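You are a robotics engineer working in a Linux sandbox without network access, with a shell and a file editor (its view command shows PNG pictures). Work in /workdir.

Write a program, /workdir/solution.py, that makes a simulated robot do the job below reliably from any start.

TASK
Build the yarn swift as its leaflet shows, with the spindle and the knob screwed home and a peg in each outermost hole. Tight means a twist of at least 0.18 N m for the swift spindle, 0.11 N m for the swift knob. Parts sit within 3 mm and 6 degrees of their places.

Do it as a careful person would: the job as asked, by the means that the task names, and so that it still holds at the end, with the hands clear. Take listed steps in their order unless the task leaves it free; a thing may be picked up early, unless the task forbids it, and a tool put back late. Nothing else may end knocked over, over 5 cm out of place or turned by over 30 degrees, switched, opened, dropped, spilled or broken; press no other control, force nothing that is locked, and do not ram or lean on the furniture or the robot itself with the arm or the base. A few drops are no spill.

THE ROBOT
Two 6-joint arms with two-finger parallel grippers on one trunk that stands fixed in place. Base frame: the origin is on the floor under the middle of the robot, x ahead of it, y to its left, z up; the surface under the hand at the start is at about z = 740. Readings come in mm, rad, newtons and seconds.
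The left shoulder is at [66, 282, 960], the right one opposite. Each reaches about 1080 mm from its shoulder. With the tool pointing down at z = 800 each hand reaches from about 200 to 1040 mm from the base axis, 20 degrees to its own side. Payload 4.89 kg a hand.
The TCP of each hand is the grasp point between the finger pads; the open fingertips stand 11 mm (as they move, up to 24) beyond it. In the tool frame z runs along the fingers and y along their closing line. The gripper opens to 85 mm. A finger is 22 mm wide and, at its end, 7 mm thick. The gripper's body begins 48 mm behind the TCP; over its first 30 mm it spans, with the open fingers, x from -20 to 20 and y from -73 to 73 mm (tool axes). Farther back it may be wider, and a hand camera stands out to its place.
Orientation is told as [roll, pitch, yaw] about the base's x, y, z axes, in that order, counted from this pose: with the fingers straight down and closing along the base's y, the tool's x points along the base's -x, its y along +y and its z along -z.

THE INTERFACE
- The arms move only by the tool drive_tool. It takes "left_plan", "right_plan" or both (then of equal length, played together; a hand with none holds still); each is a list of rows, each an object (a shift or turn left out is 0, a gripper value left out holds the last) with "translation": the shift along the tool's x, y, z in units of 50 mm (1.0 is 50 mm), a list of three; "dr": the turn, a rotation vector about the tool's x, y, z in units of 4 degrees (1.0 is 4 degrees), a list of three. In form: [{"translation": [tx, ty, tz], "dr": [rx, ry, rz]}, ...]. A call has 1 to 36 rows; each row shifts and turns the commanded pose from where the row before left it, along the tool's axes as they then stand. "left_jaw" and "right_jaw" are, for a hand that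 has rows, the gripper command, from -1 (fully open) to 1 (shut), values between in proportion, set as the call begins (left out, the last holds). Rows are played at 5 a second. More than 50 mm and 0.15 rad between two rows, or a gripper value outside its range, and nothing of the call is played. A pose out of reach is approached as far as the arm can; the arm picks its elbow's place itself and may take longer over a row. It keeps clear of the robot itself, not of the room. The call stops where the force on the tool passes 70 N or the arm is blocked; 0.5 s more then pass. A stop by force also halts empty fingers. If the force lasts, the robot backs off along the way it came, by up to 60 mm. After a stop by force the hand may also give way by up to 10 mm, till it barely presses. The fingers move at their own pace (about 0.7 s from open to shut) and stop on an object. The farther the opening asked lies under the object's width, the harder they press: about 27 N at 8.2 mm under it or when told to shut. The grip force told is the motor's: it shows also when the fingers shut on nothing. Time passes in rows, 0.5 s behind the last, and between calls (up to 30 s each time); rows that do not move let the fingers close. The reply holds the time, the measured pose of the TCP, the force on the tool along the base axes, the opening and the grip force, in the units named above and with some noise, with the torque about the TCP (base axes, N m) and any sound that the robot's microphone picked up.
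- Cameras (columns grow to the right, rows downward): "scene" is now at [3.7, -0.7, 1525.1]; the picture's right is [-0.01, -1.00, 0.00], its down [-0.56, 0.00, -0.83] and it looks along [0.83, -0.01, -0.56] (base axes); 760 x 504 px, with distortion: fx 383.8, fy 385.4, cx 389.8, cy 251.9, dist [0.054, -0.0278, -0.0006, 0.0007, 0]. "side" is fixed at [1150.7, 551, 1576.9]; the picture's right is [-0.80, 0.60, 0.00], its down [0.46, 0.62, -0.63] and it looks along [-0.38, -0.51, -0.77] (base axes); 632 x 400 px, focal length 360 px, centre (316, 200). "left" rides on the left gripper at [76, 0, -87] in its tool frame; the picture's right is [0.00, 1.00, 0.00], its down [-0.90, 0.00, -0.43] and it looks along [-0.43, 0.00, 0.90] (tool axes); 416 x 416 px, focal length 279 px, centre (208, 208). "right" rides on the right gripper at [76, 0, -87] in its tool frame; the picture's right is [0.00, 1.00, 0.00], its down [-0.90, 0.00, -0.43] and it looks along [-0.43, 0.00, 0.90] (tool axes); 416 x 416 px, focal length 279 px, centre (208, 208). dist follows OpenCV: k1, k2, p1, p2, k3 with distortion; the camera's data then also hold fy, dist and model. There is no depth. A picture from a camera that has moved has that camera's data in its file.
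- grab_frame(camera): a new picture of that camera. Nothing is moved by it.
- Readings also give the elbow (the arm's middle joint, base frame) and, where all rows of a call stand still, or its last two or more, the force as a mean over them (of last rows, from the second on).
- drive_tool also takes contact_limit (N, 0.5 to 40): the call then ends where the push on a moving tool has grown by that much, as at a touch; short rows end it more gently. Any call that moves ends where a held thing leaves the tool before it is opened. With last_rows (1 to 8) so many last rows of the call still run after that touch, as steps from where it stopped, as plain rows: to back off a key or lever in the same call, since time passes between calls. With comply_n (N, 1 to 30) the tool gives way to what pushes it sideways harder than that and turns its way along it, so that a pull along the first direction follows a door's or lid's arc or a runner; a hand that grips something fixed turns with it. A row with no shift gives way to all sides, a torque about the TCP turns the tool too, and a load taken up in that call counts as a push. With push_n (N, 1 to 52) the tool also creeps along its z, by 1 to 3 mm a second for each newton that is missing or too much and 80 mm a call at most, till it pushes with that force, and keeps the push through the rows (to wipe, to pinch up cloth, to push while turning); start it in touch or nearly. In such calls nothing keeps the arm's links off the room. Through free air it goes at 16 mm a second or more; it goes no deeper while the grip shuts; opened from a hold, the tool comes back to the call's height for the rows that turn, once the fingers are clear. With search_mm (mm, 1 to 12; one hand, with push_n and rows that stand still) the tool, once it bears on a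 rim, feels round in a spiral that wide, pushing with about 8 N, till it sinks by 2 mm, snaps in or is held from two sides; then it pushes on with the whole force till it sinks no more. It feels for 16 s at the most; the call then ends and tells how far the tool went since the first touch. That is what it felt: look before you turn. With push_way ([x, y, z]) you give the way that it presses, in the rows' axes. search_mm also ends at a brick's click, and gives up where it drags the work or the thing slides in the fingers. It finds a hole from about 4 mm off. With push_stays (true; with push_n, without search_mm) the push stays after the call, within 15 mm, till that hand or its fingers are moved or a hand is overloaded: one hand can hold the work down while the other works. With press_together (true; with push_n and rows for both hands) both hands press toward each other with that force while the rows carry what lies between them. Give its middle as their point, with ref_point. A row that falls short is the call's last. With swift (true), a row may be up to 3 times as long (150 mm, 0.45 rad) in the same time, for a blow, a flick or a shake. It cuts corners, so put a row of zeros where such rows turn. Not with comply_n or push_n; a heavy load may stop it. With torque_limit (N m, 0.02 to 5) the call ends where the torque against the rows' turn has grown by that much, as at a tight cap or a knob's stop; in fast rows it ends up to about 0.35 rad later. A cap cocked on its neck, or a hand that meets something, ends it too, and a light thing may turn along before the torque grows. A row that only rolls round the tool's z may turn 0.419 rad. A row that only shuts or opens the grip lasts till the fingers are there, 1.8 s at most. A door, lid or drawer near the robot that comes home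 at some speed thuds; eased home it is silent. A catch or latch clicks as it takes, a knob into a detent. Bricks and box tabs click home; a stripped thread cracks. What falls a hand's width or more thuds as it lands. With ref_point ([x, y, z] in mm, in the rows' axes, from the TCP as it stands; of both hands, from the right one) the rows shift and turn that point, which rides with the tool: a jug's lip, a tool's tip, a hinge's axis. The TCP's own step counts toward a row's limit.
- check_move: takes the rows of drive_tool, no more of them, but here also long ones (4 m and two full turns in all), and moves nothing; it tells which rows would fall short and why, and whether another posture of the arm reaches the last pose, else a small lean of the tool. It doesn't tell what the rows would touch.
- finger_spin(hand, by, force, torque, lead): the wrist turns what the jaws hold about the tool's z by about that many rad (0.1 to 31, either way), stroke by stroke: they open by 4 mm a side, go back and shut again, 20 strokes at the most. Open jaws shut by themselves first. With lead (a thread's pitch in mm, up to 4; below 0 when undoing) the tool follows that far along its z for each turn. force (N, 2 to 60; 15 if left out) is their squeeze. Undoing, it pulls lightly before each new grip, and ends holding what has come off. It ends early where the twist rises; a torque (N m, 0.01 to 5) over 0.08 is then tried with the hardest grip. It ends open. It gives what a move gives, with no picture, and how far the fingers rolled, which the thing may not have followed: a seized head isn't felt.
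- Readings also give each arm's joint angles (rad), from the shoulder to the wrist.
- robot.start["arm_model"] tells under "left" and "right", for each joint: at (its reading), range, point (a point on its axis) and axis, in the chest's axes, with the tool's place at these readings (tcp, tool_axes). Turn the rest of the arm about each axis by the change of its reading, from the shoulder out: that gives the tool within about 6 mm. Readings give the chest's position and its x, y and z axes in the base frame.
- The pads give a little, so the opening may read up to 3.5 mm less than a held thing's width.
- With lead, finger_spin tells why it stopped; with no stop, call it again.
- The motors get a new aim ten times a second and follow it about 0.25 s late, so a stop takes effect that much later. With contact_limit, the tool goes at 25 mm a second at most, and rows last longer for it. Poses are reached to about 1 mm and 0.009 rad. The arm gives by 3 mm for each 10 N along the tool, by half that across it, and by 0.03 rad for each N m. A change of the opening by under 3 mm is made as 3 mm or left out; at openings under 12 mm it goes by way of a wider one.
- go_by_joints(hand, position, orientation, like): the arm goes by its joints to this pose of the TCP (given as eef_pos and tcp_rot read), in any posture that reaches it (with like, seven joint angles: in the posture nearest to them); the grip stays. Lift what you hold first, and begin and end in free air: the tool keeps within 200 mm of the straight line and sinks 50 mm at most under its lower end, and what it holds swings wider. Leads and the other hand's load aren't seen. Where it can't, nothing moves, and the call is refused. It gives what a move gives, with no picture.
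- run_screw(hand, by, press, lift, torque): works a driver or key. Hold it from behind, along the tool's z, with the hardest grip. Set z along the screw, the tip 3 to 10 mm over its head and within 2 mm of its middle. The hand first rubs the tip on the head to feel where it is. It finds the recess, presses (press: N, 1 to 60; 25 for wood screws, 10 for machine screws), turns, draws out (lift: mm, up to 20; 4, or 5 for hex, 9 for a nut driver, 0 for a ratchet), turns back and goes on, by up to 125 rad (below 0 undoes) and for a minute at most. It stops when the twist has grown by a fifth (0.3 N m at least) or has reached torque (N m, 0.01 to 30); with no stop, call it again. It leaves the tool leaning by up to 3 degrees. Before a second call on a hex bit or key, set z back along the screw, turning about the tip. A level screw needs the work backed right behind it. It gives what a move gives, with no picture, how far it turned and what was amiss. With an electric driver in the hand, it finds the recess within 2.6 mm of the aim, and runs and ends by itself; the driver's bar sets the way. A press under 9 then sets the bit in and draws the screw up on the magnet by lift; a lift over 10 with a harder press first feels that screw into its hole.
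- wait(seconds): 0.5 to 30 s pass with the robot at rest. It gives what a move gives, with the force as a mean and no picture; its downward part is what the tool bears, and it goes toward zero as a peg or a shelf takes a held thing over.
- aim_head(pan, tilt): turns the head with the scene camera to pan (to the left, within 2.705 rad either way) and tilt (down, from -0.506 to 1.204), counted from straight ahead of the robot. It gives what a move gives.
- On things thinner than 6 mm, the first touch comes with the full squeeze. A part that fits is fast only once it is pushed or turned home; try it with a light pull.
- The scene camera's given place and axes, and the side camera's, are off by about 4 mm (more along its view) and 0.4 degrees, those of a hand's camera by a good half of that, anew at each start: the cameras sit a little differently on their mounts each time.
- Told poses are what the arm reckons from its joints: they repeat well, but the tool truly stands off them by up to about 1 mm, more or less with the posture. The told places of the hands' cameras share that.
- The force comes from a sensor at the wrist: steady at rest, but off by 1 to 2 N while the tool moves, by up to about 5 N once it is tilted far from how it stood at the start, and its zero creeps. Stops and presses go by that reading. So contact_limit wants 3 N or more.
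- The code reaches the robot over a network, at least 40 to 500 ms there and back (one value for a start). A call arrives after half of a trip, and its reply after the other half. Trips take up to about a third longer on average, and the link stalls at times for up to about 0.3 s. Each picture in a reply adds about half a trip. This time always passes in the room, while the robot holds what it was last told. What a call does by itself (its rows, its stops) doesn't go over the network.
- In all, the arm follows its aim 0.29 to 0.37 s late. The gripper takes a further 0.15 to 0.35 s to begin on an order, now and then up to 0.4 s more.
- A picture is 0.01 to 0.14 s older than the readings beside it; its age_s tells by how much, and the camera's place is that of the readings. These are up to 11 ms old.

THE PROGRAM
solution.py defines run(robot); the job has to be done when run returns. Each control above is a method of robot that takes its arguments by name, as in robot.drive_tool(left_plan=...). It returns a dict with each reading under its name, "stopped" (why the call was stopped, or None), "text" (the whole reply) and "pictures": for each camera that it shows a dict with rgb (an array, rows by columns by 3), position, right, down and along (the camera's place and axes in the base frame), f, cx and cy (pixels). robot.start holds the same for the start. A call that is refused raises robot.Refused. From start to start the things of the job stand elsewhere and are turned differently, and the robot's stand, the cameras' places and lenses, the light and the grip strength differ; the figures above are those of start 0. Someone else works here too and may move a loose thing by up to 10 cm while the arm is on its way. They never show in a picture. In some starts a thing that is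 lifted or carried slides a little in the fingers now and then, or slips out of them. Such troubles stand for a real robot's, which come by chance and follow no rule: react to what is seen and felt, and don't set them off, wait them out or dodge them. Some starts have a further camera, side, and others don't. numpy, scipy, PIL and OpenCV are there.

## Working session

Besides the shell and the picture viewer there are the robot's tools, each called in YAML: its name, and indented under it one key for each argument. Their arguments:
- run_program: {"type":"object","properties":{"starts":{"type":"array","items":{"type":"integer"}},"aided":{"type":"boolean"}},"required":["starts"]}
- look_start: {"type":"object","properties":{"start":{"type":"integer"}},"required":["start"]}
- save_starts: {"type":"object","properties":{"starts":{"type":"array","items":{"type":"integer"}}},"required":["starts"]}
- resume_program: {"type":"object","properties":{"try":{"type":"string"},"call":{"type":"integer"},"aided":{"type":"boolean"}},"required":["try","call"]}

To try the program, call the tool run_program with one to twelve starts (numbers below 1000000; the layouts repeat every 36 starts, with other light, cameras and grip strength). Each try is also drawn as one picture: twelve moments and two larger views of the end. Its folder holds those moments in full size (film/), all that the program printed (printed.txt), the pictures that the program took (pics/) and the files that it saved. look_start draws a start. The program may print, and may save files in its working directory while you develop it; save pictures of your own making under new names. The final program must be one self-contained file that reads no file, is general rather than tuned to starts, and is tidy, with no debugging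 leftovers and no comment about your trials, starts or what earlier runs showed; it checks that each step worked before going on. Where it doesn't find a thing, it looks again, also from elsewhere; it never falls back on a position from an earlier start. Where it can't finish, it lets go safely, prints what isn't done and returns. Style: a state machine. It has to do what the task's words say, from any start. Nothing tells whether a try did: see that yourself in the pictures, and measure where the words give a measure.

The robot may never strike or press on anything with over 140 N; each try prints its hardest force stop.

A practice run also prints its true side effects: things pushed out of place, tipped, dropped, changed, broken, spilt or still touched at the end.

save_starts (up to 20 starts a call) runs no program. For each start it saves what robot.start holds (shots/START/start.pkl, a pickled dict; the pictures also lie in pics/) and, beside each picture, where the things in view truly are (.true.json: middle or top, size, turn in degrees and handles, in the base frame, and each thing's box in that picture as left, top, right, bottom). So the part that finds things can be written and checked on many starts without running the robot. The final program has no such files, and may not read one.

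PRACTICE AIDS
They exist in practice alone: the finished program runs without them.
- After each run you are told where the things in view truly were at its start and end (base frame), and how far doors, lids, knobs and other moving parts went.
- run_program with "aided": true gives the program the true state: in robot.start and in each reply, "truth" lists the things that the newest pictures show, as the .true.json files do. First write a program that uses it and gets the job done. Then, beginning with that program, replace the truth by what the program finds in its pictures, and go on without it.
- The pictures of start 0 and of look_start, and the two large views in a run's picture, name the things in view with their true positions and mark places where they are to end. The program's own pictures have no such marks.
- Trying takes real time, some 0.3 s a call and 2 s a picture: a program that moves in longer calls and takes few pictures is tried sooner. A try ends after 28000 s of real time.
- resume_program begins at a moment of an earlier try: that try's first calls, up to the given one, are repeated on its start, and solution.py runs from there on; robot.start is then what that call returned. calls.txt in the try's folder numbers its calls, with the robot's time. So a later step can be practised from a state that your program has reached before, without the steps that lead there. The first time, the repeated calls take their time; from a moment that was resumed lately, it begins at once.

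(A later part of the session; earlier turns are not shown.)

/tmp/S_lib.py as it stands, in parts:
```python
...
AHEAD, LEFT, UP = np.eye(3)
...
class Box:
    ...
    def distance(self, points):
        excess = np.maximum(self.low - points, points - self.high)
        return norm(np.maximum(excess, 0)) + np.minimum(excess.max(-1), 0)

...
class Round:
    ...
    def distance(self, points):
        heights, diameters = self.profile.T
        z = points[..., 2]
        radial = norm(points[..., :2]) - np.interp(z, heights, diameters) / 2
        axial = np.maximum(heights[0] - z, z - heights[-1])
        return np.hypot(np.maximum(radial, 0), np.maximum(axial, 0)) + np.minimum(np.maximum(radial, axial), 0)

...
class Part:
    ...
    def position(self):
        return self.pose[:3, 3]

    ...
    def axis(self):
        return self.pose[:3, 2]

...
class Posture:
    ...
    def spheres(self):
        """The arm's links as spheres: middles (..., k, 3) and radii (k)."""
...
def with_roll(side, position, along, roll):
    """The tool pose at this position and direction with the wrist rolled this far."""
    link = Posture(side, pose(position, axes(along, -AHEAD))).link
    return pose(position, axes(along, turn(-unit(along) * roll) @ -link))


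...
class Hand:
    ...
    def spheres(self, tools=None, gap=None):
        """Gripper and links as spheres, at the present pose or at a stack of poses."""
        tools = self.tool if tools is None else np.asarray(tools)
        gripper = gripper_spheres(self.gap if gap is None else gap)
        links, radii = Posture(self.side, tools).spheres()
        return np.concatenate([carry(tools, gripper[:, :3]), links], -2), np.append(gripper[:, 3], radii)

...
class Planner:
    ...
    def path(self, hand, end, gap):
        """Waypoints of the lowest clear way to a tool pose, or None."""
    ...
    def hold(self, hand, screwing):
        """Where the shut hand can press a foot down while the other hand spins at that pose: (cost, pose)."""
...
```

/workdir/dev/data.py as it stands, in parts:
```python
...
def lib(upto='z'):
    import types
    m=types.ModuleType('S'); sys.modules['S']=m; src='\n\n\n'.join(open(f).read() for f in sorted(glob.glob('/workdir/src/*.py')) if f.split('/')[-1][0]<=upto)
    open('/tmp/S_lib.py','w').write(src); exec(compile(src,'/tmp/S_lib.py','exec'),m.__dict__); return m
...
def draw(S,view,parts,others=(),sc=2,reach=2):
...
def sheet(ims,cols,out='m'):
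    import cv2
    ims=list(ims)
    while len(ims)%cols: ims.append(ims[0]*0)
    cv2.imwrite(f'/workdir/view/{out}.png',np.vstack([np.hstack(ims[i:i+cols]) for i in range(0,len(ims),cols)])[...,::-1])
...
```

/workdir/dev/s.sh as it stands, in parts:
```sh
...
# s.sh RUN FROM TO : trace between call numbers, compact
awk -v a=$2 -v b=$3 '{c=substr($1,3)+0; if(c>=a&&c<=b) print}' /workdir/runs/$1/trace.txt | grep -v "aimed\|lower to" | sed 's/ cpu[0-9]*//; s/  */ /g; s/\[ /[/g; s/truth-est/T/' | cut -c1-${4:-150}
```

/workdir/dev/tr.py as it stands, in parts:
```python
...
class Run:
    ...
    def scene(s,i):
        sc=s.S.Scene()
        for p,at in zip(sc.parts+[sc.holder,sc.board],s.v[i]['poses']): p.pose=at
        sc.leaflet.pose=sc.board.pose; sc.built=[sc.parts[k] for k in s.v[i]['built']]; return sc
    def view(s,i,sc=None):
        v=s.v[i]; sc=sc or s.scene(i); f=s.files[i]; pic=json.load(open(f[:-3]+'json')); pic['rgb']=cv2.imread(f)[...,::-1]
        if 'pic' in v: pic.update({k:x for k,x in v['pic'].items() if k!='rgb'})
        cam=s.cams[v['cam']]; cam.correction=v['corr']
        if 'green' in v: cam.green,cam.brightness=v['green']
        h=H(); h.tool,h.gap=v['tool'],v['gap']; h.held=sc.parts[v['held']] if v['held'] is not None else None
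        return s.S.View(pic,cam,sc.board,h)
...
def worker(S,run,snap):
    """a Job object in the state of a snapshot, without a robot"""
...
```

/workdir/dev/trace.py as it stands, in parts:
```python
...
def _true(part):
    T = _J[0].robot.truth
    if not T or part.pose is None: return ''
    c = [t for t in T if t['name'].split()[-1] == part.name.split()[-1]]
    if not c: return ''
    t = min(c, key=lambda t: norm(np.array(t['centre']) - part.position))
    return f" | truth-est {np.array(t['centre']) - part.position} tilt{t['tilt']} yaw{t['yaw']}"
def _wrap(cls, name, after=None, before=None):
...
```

```bash
cd /workdir && f() { awk -v a="$2" -v n=$3 '$0~a{f=1} f&&n-->0' runs/021_start$1/trace.txt | grep -v "aimed\|lower to" | sed 's/ cpu[0-9]*//; s/  */ /g; s/\[ /[/g; s/truth-est/T/' | cut -c1-${4:-170}; }; f 12 "== SPINDLE" 22; grep HEARD runs/021*/trace.txt; cat > /tmp/v.py <<'E'
import sys; sys.path.insert(0,'/workdir/dev')
from data import *; from tr import *
S=lib(); r=Run(S,'021_start12')
print([ (i,[t['centre'][0] for t in v['truth'] if 'knob' in t['name']]) for i,v in enumerate(r.v) if 66<i<92])
for i in (20,53,75,85,88): print(i, r.scene(i).knob.position.round(1), r.scene(i).knob.axis.round(2))
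ims=[]
for name,idx in (('021_start3',(132,133,134)),('021_start5',(125,126,127))):
    r=Run(S,name)
    for i in idx:
        sc=r.scene(idx[0]); v=r.view(i,sc); ims.append(draw(S,v,sc.built[:2],sc.built,sc=1))
sheet(ims,3)
E
python /tmp/v.py; ls runs/021_start12/film
```

```text
[c376 v80 t724] == SPINDLE
[c382 v83 t736] located spindle [780.2 -5.2 763.7] tilt90.0 yaw-90.5 | T [0.8 1.2 -0.7] tilt90 yaw89.0
[c382 v83 t736] pick spindle left lean45 cost2.7 open46 grip [10.3 0. 8. ] goal [765.2 128.7 802.3] tilt0.0 yaw-89.7
[c390 v84 t759] picked gap 28.8
[c394 v86 t766] grip change [0. 0. 0.] [-0. 0. 0.] score 0.27 | T [-0.1 -0.4 -1.1] tilt0 yaw-162.0
[c394 v86 t766] swift 0.82 [765.3 130.5 758. ] tilt0.0 yaw135.3 | T [0.7 -0.5 0. ] tilt0 yaw-45.0
[c398 v86 t774] came down True 0.3
[c405 v88 t788] swift 0.83 [764.1 131.1 758. ] tilt0.0 yaw135.4 | T [0.9 -1.1 -0. ] tilt0 yaw-45.0
[c405 v88 t788] height_in_seat spindle -0.7 | T [-0.3 -0.5 -0.5] tilt0 yaw-162.0
[c405 v88 t788] == TIGHTEN_SPINDLE
[c411 v88 t809] pressing right [684.6 51.4 790.1] tilt134.5 yaw-133.8 off [-0.4 0.4 -2.1]
[c414 v89 t813] swift 0.72 [764.5 131.2 758. ] tilt0.0 yaw135.1 | T [0.5 -1.2 -0. ] tilt0 yaw-45.0
[c417 v89 t885] spin {'hand': 'left', 'by': 28, 'lead': 1.0, 'torque': 0.27} -> None 18.326 z 800.2
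[c417 v89 t885] HEARD thud
[c418 v89 t949] spin {'hand': 'left', 'by': 20, 'lead': 1.0, 'torque': 0.27} -> None 15.708 z 798.9
[c419 v89 t973] spin {'hand': 'left', 'by': 14, 'lead': 1.0, 'torque': 0.27} -> the twist at the wrist rose to the torque asked for 0.681 z 800.2
[c430 v92 t998] swift 0.75 [764.2 131.6 758. ] tilt0.0 yaw135.2 | T [0.8 -0.6 -0. ] tilt0 yaw-45.0
[c430 v92 t998] height_in_seat spindle -0.4 | T [0.8 -0.6 -5.8] tilt0 yaw7.0
[c430 v92 t998] == LOWER_WASHER
runs/021_start1/trace.txt:[c342 v95 t1098 cpu61]    HEARD thud
runs/021_start12/trace.txt:[c417 v89 t885 cpu44]    HEARD thud
[(67, [638.0]), (68, [638.0]), (69, [638.0]), (70, [638.0]), (71, [638.0]), (72, [638.0]), (73, [638.0]), (74, [638.0]), (75, [638.0]), (76, [638.0]), (77, [638.0]), (78, [638.0]), (79, [638.0]), (80, [638.0]), (81, [638.0]), (82, [638.0]), (83, [638.0]), (84, [638.0]), (85, [638.0]), (86, [638.0]), (87, [638.0]), (88, [638.0]), (89, [-28.0]), (90, [-28.0]), (91, [-28.0])]
20 [ 636.8 -147.7  755.7] [-0.99  0.12  0.  ]
53 [ 637.  -147.7  755.7] [-0.99  0.13  0.  ]
75 [ 637.  -147.7  755.7] [-0.99  0.15 -0.  ]
85 [ 637.  -147.7  755.7] [-0.99  0.15 -0.  ]
88 [ 637.  -147.7  755.7] [-0.99  0.15 -0.  ]
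00_0s.png
01_34s.png
02_111s.png
03_163s.png
04_244s.png
05_379s.png
06_521s.png
07_797s.png
08_1000s.png
09_1173s.png
10_1445s.png
11_1651s.png
```

View /workdir/view/m.png

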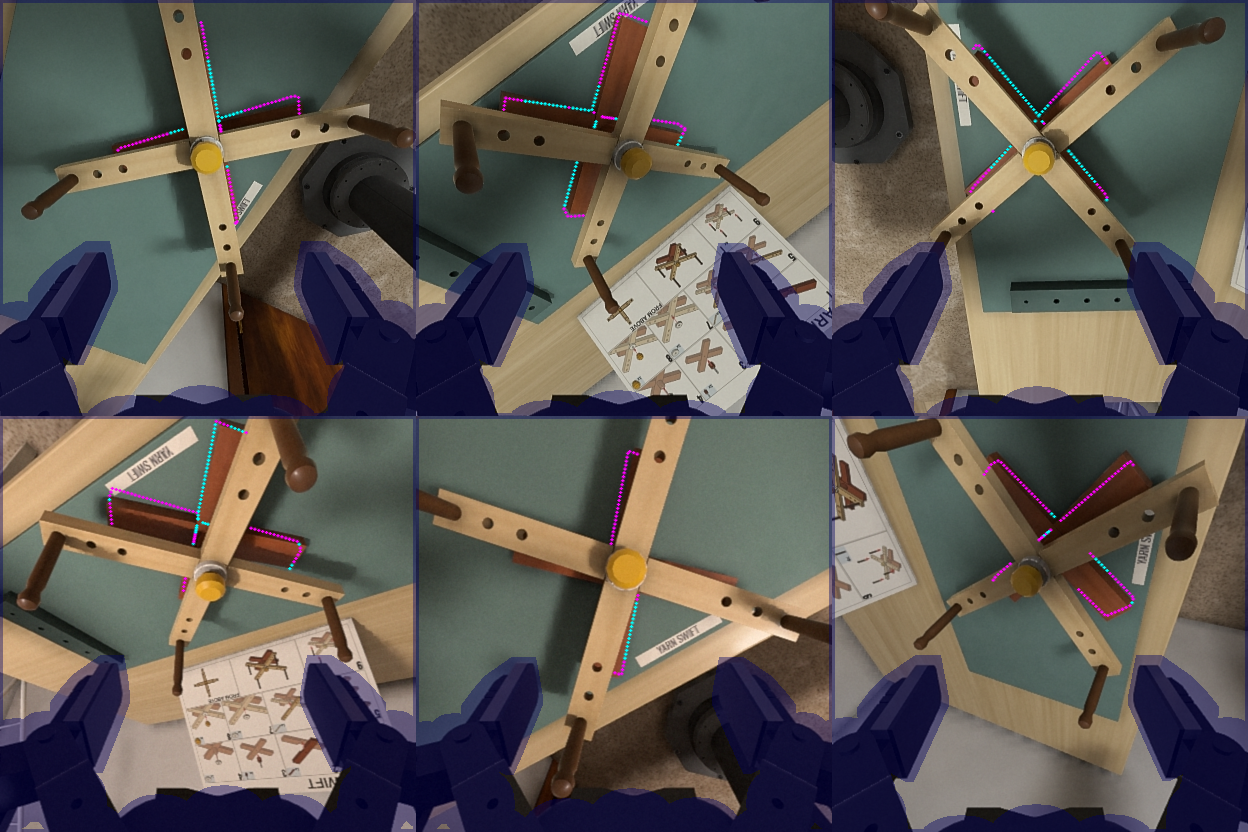

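```bash
cd /workdir && awk '/== PEGS/{f=1} f' runs/021_start3/trace.txt | grep " swift " | sed 's/ cpu[0-9]*//; s/  */ /g; s/\[ /[/g; s/truth-est/T/' | cut -c1-120; cat > /tmp/v.py <<'E'
import sys; sys.path.insert(0,'/workdir/dev')
from data import *; from tr import *
S=lib(); r=Run(S,'021_start12'); globals().update({k:v for k,v in S.__dict__.items() if not k.startswith('__')})
np.set_printoptions(precision=1,suppress=True,linewidth=170)
sn=[s for s in r.snaps if s['state']=='TIGHTEN_SPINDLE'][0]; j=worker(S,r,sn); sc=j.scene
tool=with_roll(1,np.append(sc.foot.position[:2],802),-UP,0.); c,p=j.planner.hold(j.hands[1],tool); print(p)
P,R=j.hands[1].spheres(p,0.0); d=sc.knob.distance(P)-R; i=d.argmin(); print(d.min(),i,len(P),P[i],R[i]); print(P[-23:])
print(r.v[88]['truth'] and [t for t in r.v[88]['truth'] if 'knob' in t['name']])
a=cv2.imread(r.dir+'/film/07_797s.png'); b=cv2.imread(r.dir+'/film/06_521s.png'); print(a.shape)
cv2.imwrite('/workdir/view/m.png',np.hstack([cv2.resize(x[100:400,230:600],None,fx=2,fy=2) for x in (b,a)]))
E
python /tmp/v.py
```

```text
[c371 v97 t1198] swift 0.84 [711.1 9.9 758.1] tilt0.0 yaw42.3 | T [-1.1 1.1 -0.1] tilt0 yaw42.0 armyaw42.0
[c379 v99 t1212] swift 0.86 [711.1 10. 758.1] tilt0.0 yaw42.4 | T [-1.1 1. -0.1] tilt0 yaw42.0 armyaw41.8
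[c395 v101 t1246] swift 0.89 [711. 10.2 758. ] tilt0.0 yaw42.4 | T [-1. 0.8 -0. ] tilt0 yaw42.0 armyaw41.5
[c409 v106 t1275] swift 0.80 [710.4 9.9 757.9] tilt0.0 yaw42.7 | T [-0.4 1.1 0.1] tilt0 yaw42.0 armyaw41.1
[c419 v108 t1296] swift 0.86 [710. 10.5 758. ] tilt0.0 yaw42.5 | T [0. 0.5 0. ] tilt0 yaw42.0 armyaw41.3
[c442 v118 t1339] swift 0.79 [711.2 10.8 757.9] tilt0.0 yaw42.2 | T [-1.2 0.2 0.1] tilt0 yaw42.0 armyaw41.2
[c458 v123 t1381] swift 0.86 [712.2 11.6 758. ] tilt0.0 yaw42.3 | T [-2.2 -0.6 0. ] tilt0 yaw42.0 armyaw41.4
[c468 v125 t1404] swift 0.82 [711.3 11.5 758. ] tilt0.0 yaw43.1 | T [-1.3 -0.5 -0. ] tilt0 yaw42.0 armyaw41.3
[c484 v130 t1443] swift 0.81 [710.2 10.8 758.1] tilt0.0 yaw43.9 | T [-0.2 0.2 -0.1] tilt0 yaw42.0 armyaw41.8
[c494 v132 t1465] swift 0.65 [710.1 11.1 758.3] tilt0.1 yaw46.1 | T [-0.1 -0.1 -0.3] tilt0 yaw42.0 armyaw41.6
[c500 v135 t1479] swift 0.45 [709.9 10.2 759. ] tilt0.3 yaw52.9 | T [0.1 0.8 -1. ] tilt0 yaw42.0 armyaw41.6
[c512 v137 t1515] swift 0.29 [709.9 10.2 759. ] tilt0.3 yaw52.9 | T [0.1 0.8 -1. ] tilt0 yaw42.0 armyaw52.9
[c531 v145 t1548] swift 0.29 [709.9 10.2 759. ] tilt0.3 yaw52.9 | T [0.1 0.8 -1. ] tilt0 yaw42.0 armyaw52.9
[[ -0.5  -0.7   0.5 685. ]
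 [ -0.5   0.7   0.5  51. ]
 [ -0.7  -0.   -0.7 792.2]
 [  0.    0.    0.    1. ]]
89.211035065311 205 234 [594.1 -41.1 804.2] 20.0
[[ 160.6 -234.6 1096.5]
 [ 198.3 -219.4 1130.7]
 [ 236.1 -204.1 1164.8]
 [ 273.8 -188.8 1198.9]
 [ 311.5 -173.5 1233. ]
 [ 361.8 -297.7 1233. ]
 [ 385.  -288.3 1190.9]
 [ 408.1 -278.9 1148.7]
 [ 431.2 -269.6 1106.5]
 [ 454.4 -260.2 1064.4]
 [ 477.5 -250.8 1022.2]
 [ 500.6 -241.4  980. ]
 [ 523.8 -232.1  937.9]
 [ 546.9 -222.7  895.7]
 [ 546.9 -222.7  895.7]
 [ 527.6 -175.1  895.7]
 [ 508.3 -127.5  895.7]
 [ 489.   -79.9  895.7]
 [ 496.6  -98.5  895.7]
 [ 530.7  -84.7  929.5]
 [ 564.8  -70.8  963.3]
 [ 564.8  -70.8  963.3]
 [ 557.4  -78.4  973.9]]
[{'name': 'swift knob', 'centre': [638.0, -147.0, 755.0], 'size': [32.0, 32.0, 22.0], 'yaw': 81.0, 'tilt': 90, 'foot_top_z': [736.0, 775.0]}]
(400, 640, 3)
```

View /workdir/view/m.png

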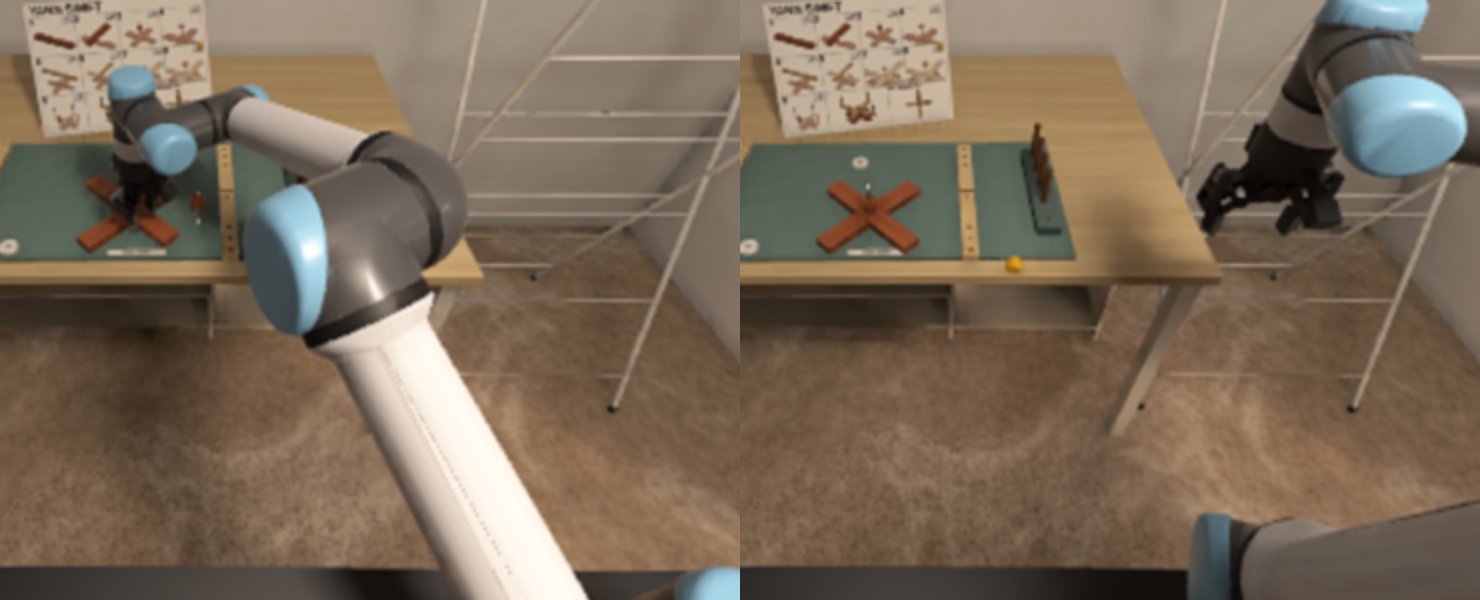

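```bash
cd /workdir && for s in 0 1 3 5 13 16 19 29; do echo -n "$s: "; awk '/== KNOB/{f=1} /== TIGHTEN_KNOB/{f=0} f' runs/021_start$s/trace.txt | grep "lower to 84\|came down\|height_in\|FEEL\|aimed" | sed 's/.*aimed err/aim/; s/ at \[.*//; s/.*lower to [0-9.]*: touched//; s/.*came down/down/; s/.*height_in_seat knob/h/; s/.*first touch://; s/ tilt.*//; s/  */ /g; s/truth-est/T/; s/z 8[0-9.]* \[\[.*//' | tr '\n' ' '; echo; done;  for s in 0 1 2 3 5 12 13 16 19 27 29; do echo -n "$s: "; awk '/== SPINDLE/{f=1} /== TIGHTEN_SP/{f=0} f' runs/021_start$s/trace.txt | grep "pick sp\|grip change\|came down\|height_in\|FEEL\|lower to" | tail -7 | sed 's/.*pick spindle//; s/cost.*//; s/.*grip change.*score/sc/; s/.*lower to [0-9.]*: touched//; s/.*came down/down/; s/.*height_in_seat spindle/h/; s/.*first touch://; s/ tilt\([0-9]*\).*/ t\1/; s/  */ /g; s/| truth-est/T/; s/z 8[0-9.]* \[\[.*//' | tr '\n' ' '; echo; done; grep -B6 "no clear way" runs/021_start3/trace.txt | cut -c1-170
```

```text
0: aim [-0.8 0.4 0.1]  True z 848.2  [-3.4, -1.7, -3.1]']  down True -2.5 h -1.0 | T [-3.9 -2.5 -0.9] 
1: aim [-0.4 -0.4 0.3]  False z 846.8  True z 846.8  [-3.2, 8.0, -0.2]']  down True -1.4 h -1.1 | T [ 0.4 5.7 -1. ] 
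3: aim [-0.4 -0.2 0.4]  False z 848.7  True z 848.7  [-3.7, 4.4, -0.5]']  down True 0.3 h -0.2 | T [-5.4 3.5 -1. ] 
5: aim [-0.3 0.1 0.1]  False z 848.7  True z 848.7  [-2.5, 1.8, -5.4]']  down True -5.0 h -1.0 | T [-5.2 1.9 -1. ] 
13: aim [0.5 0.2 0.1]  False z 848.4  True z 848.4  [-3.2, 1.7, -0.1]']  down True 0.6 h 0.3 | T [-3.6 -0.1 -1. ] 
16: aim [-0.1 -0.1 0.1]  True z 848.5  [-9.5, -4.3, -0.4]']  down True 0.2 h -0.5 | T [-9.7 -2.3 -1. ] 
19: aim [-0.1 0.3 0.2]  True z 848.6  [-3.0, 1.5, -0.8]']  down True -0.3 h -0.1 | T [-2.6 1.4 -1. ] 
29: aim [ 0.4 -0.3 0.4]  True z 848.5  [-0.6, 1.1, 0.0]']  down True 0.4 h -0.3 | T [-1.8 0.3 -1. ] 
0:  right lean-45  sc 0.84 T [-0.5 -0.7 0.3] t1  True z 810.5  [-6.6, -6.8, -0.5]']  down True -1.4 h -1.7 T [-7.7 -7.5 -0.5] t0 
1:  left lean45  sc 0.74 T [ 1. -0.5 -0.5] t0  False z 805.6  True z 802.2 down True -0.4 h -1.5 T [ 1.3 0.6 -0.6] t0 
2:  right lean-45  sc 0.82 T [-0.4 0.8 0.5] t0  True z 810.3  [-9.8, -2.2, -0.7]']  down True -1.3 h -1.5 T [-9.7 -2.1 -0.4] t0 
3:  True z 763.7  right lean-45  sc 0.73 T [0.3 0.8 0.5] t1  False z 804.9  False z 801.3 down True -1.1 h -1.4 T [-0.2 1.4 -0.5] t0 
5:  True z 762.9  right lean-45  sc 0.83 T [-0.9 0.4 0. ] t0  False z 806.8  True z 801.7 down True -0.9 h -1.6 T [-1.1 0.9 -0.5] t0 
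12:  left lean45  sc 0.27 T [-0.1 -0.4 -1.1] t0  False z 804.5  True z 802.8 down True 0.3 h -0.7 T [-0.3 -0.5 -0.5] t0 
13:  left lean-45  sc 0.79 T [ 0.2 0.2 -0.9] t0  False z 805.5  True z 802.5 down True -0.2 h -0.1 T [ 0.1 0.3 -0.6] t0 
16:  right lean-45  sc 0.82 T [0.6 0.2 0.6] t0  False z 805.7  True z 801.2 down True -1.3 h -1.0 T [ 0.6 0.3 -0.4] t0 
19:  left lean45  sc 0.55 T [0.2 0.8 0.1] t1  False z 804.3  True z 802.0 down True -0.4 h -0.6 T [ 0.5 0.2 -0.4] t0 
27:  right lean-45  sc 0.78 T [-0.9 0.6 -0.7] t1  True z 810.9  [0.5, 0.0, -9.4]']  down True -0.7 h -0.9 T [ 0.5 0.4 -0.5] t0 
29:  left lean45  sc 0.13 T [ 0.3 0.8 -0.6] t0  True z 811.1  [-2.0, 3.7, -0.1]']  down True -0.5 h -0.9 T [-1.7 3.8 -0.4] t0 
[c412 v106 t1283 cpu99]   came down True -3.8
[c419 v108 t1296 cpu100]   swift 0.86 [710.   10.5 758. ] tilt0.0 yaw42.5  | truth-est [0.  0.5 0. ] tilt0 yaw42.0 armyaw41.3
[c419 v108 t1296 cpu100]  height_in_seat peg 0.1  | truth-est [ 0.7  2.  -0.4] tilt0 yaw-89.0
[c419 v108 t1296 cpu100] == PEGS
[c423 v110 t1304 cpu100]  located peg [ 737.9 -248.8  806.5] tilt0.0 yaw7.0  | truth-est [ 0.1  0.8 -0.5] tilt0 yaw-89.0
[c423 v110 t1304 cpu102]  pick peg left lean-30 cost1.4 open30 grip [ 6.   0.  21.2] goal [826.4 112.8 856.5] tilt0.0 yaw26.3
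[c424 v110 t1310 cpu103] SETBACK there is no clear way for the left hand
```

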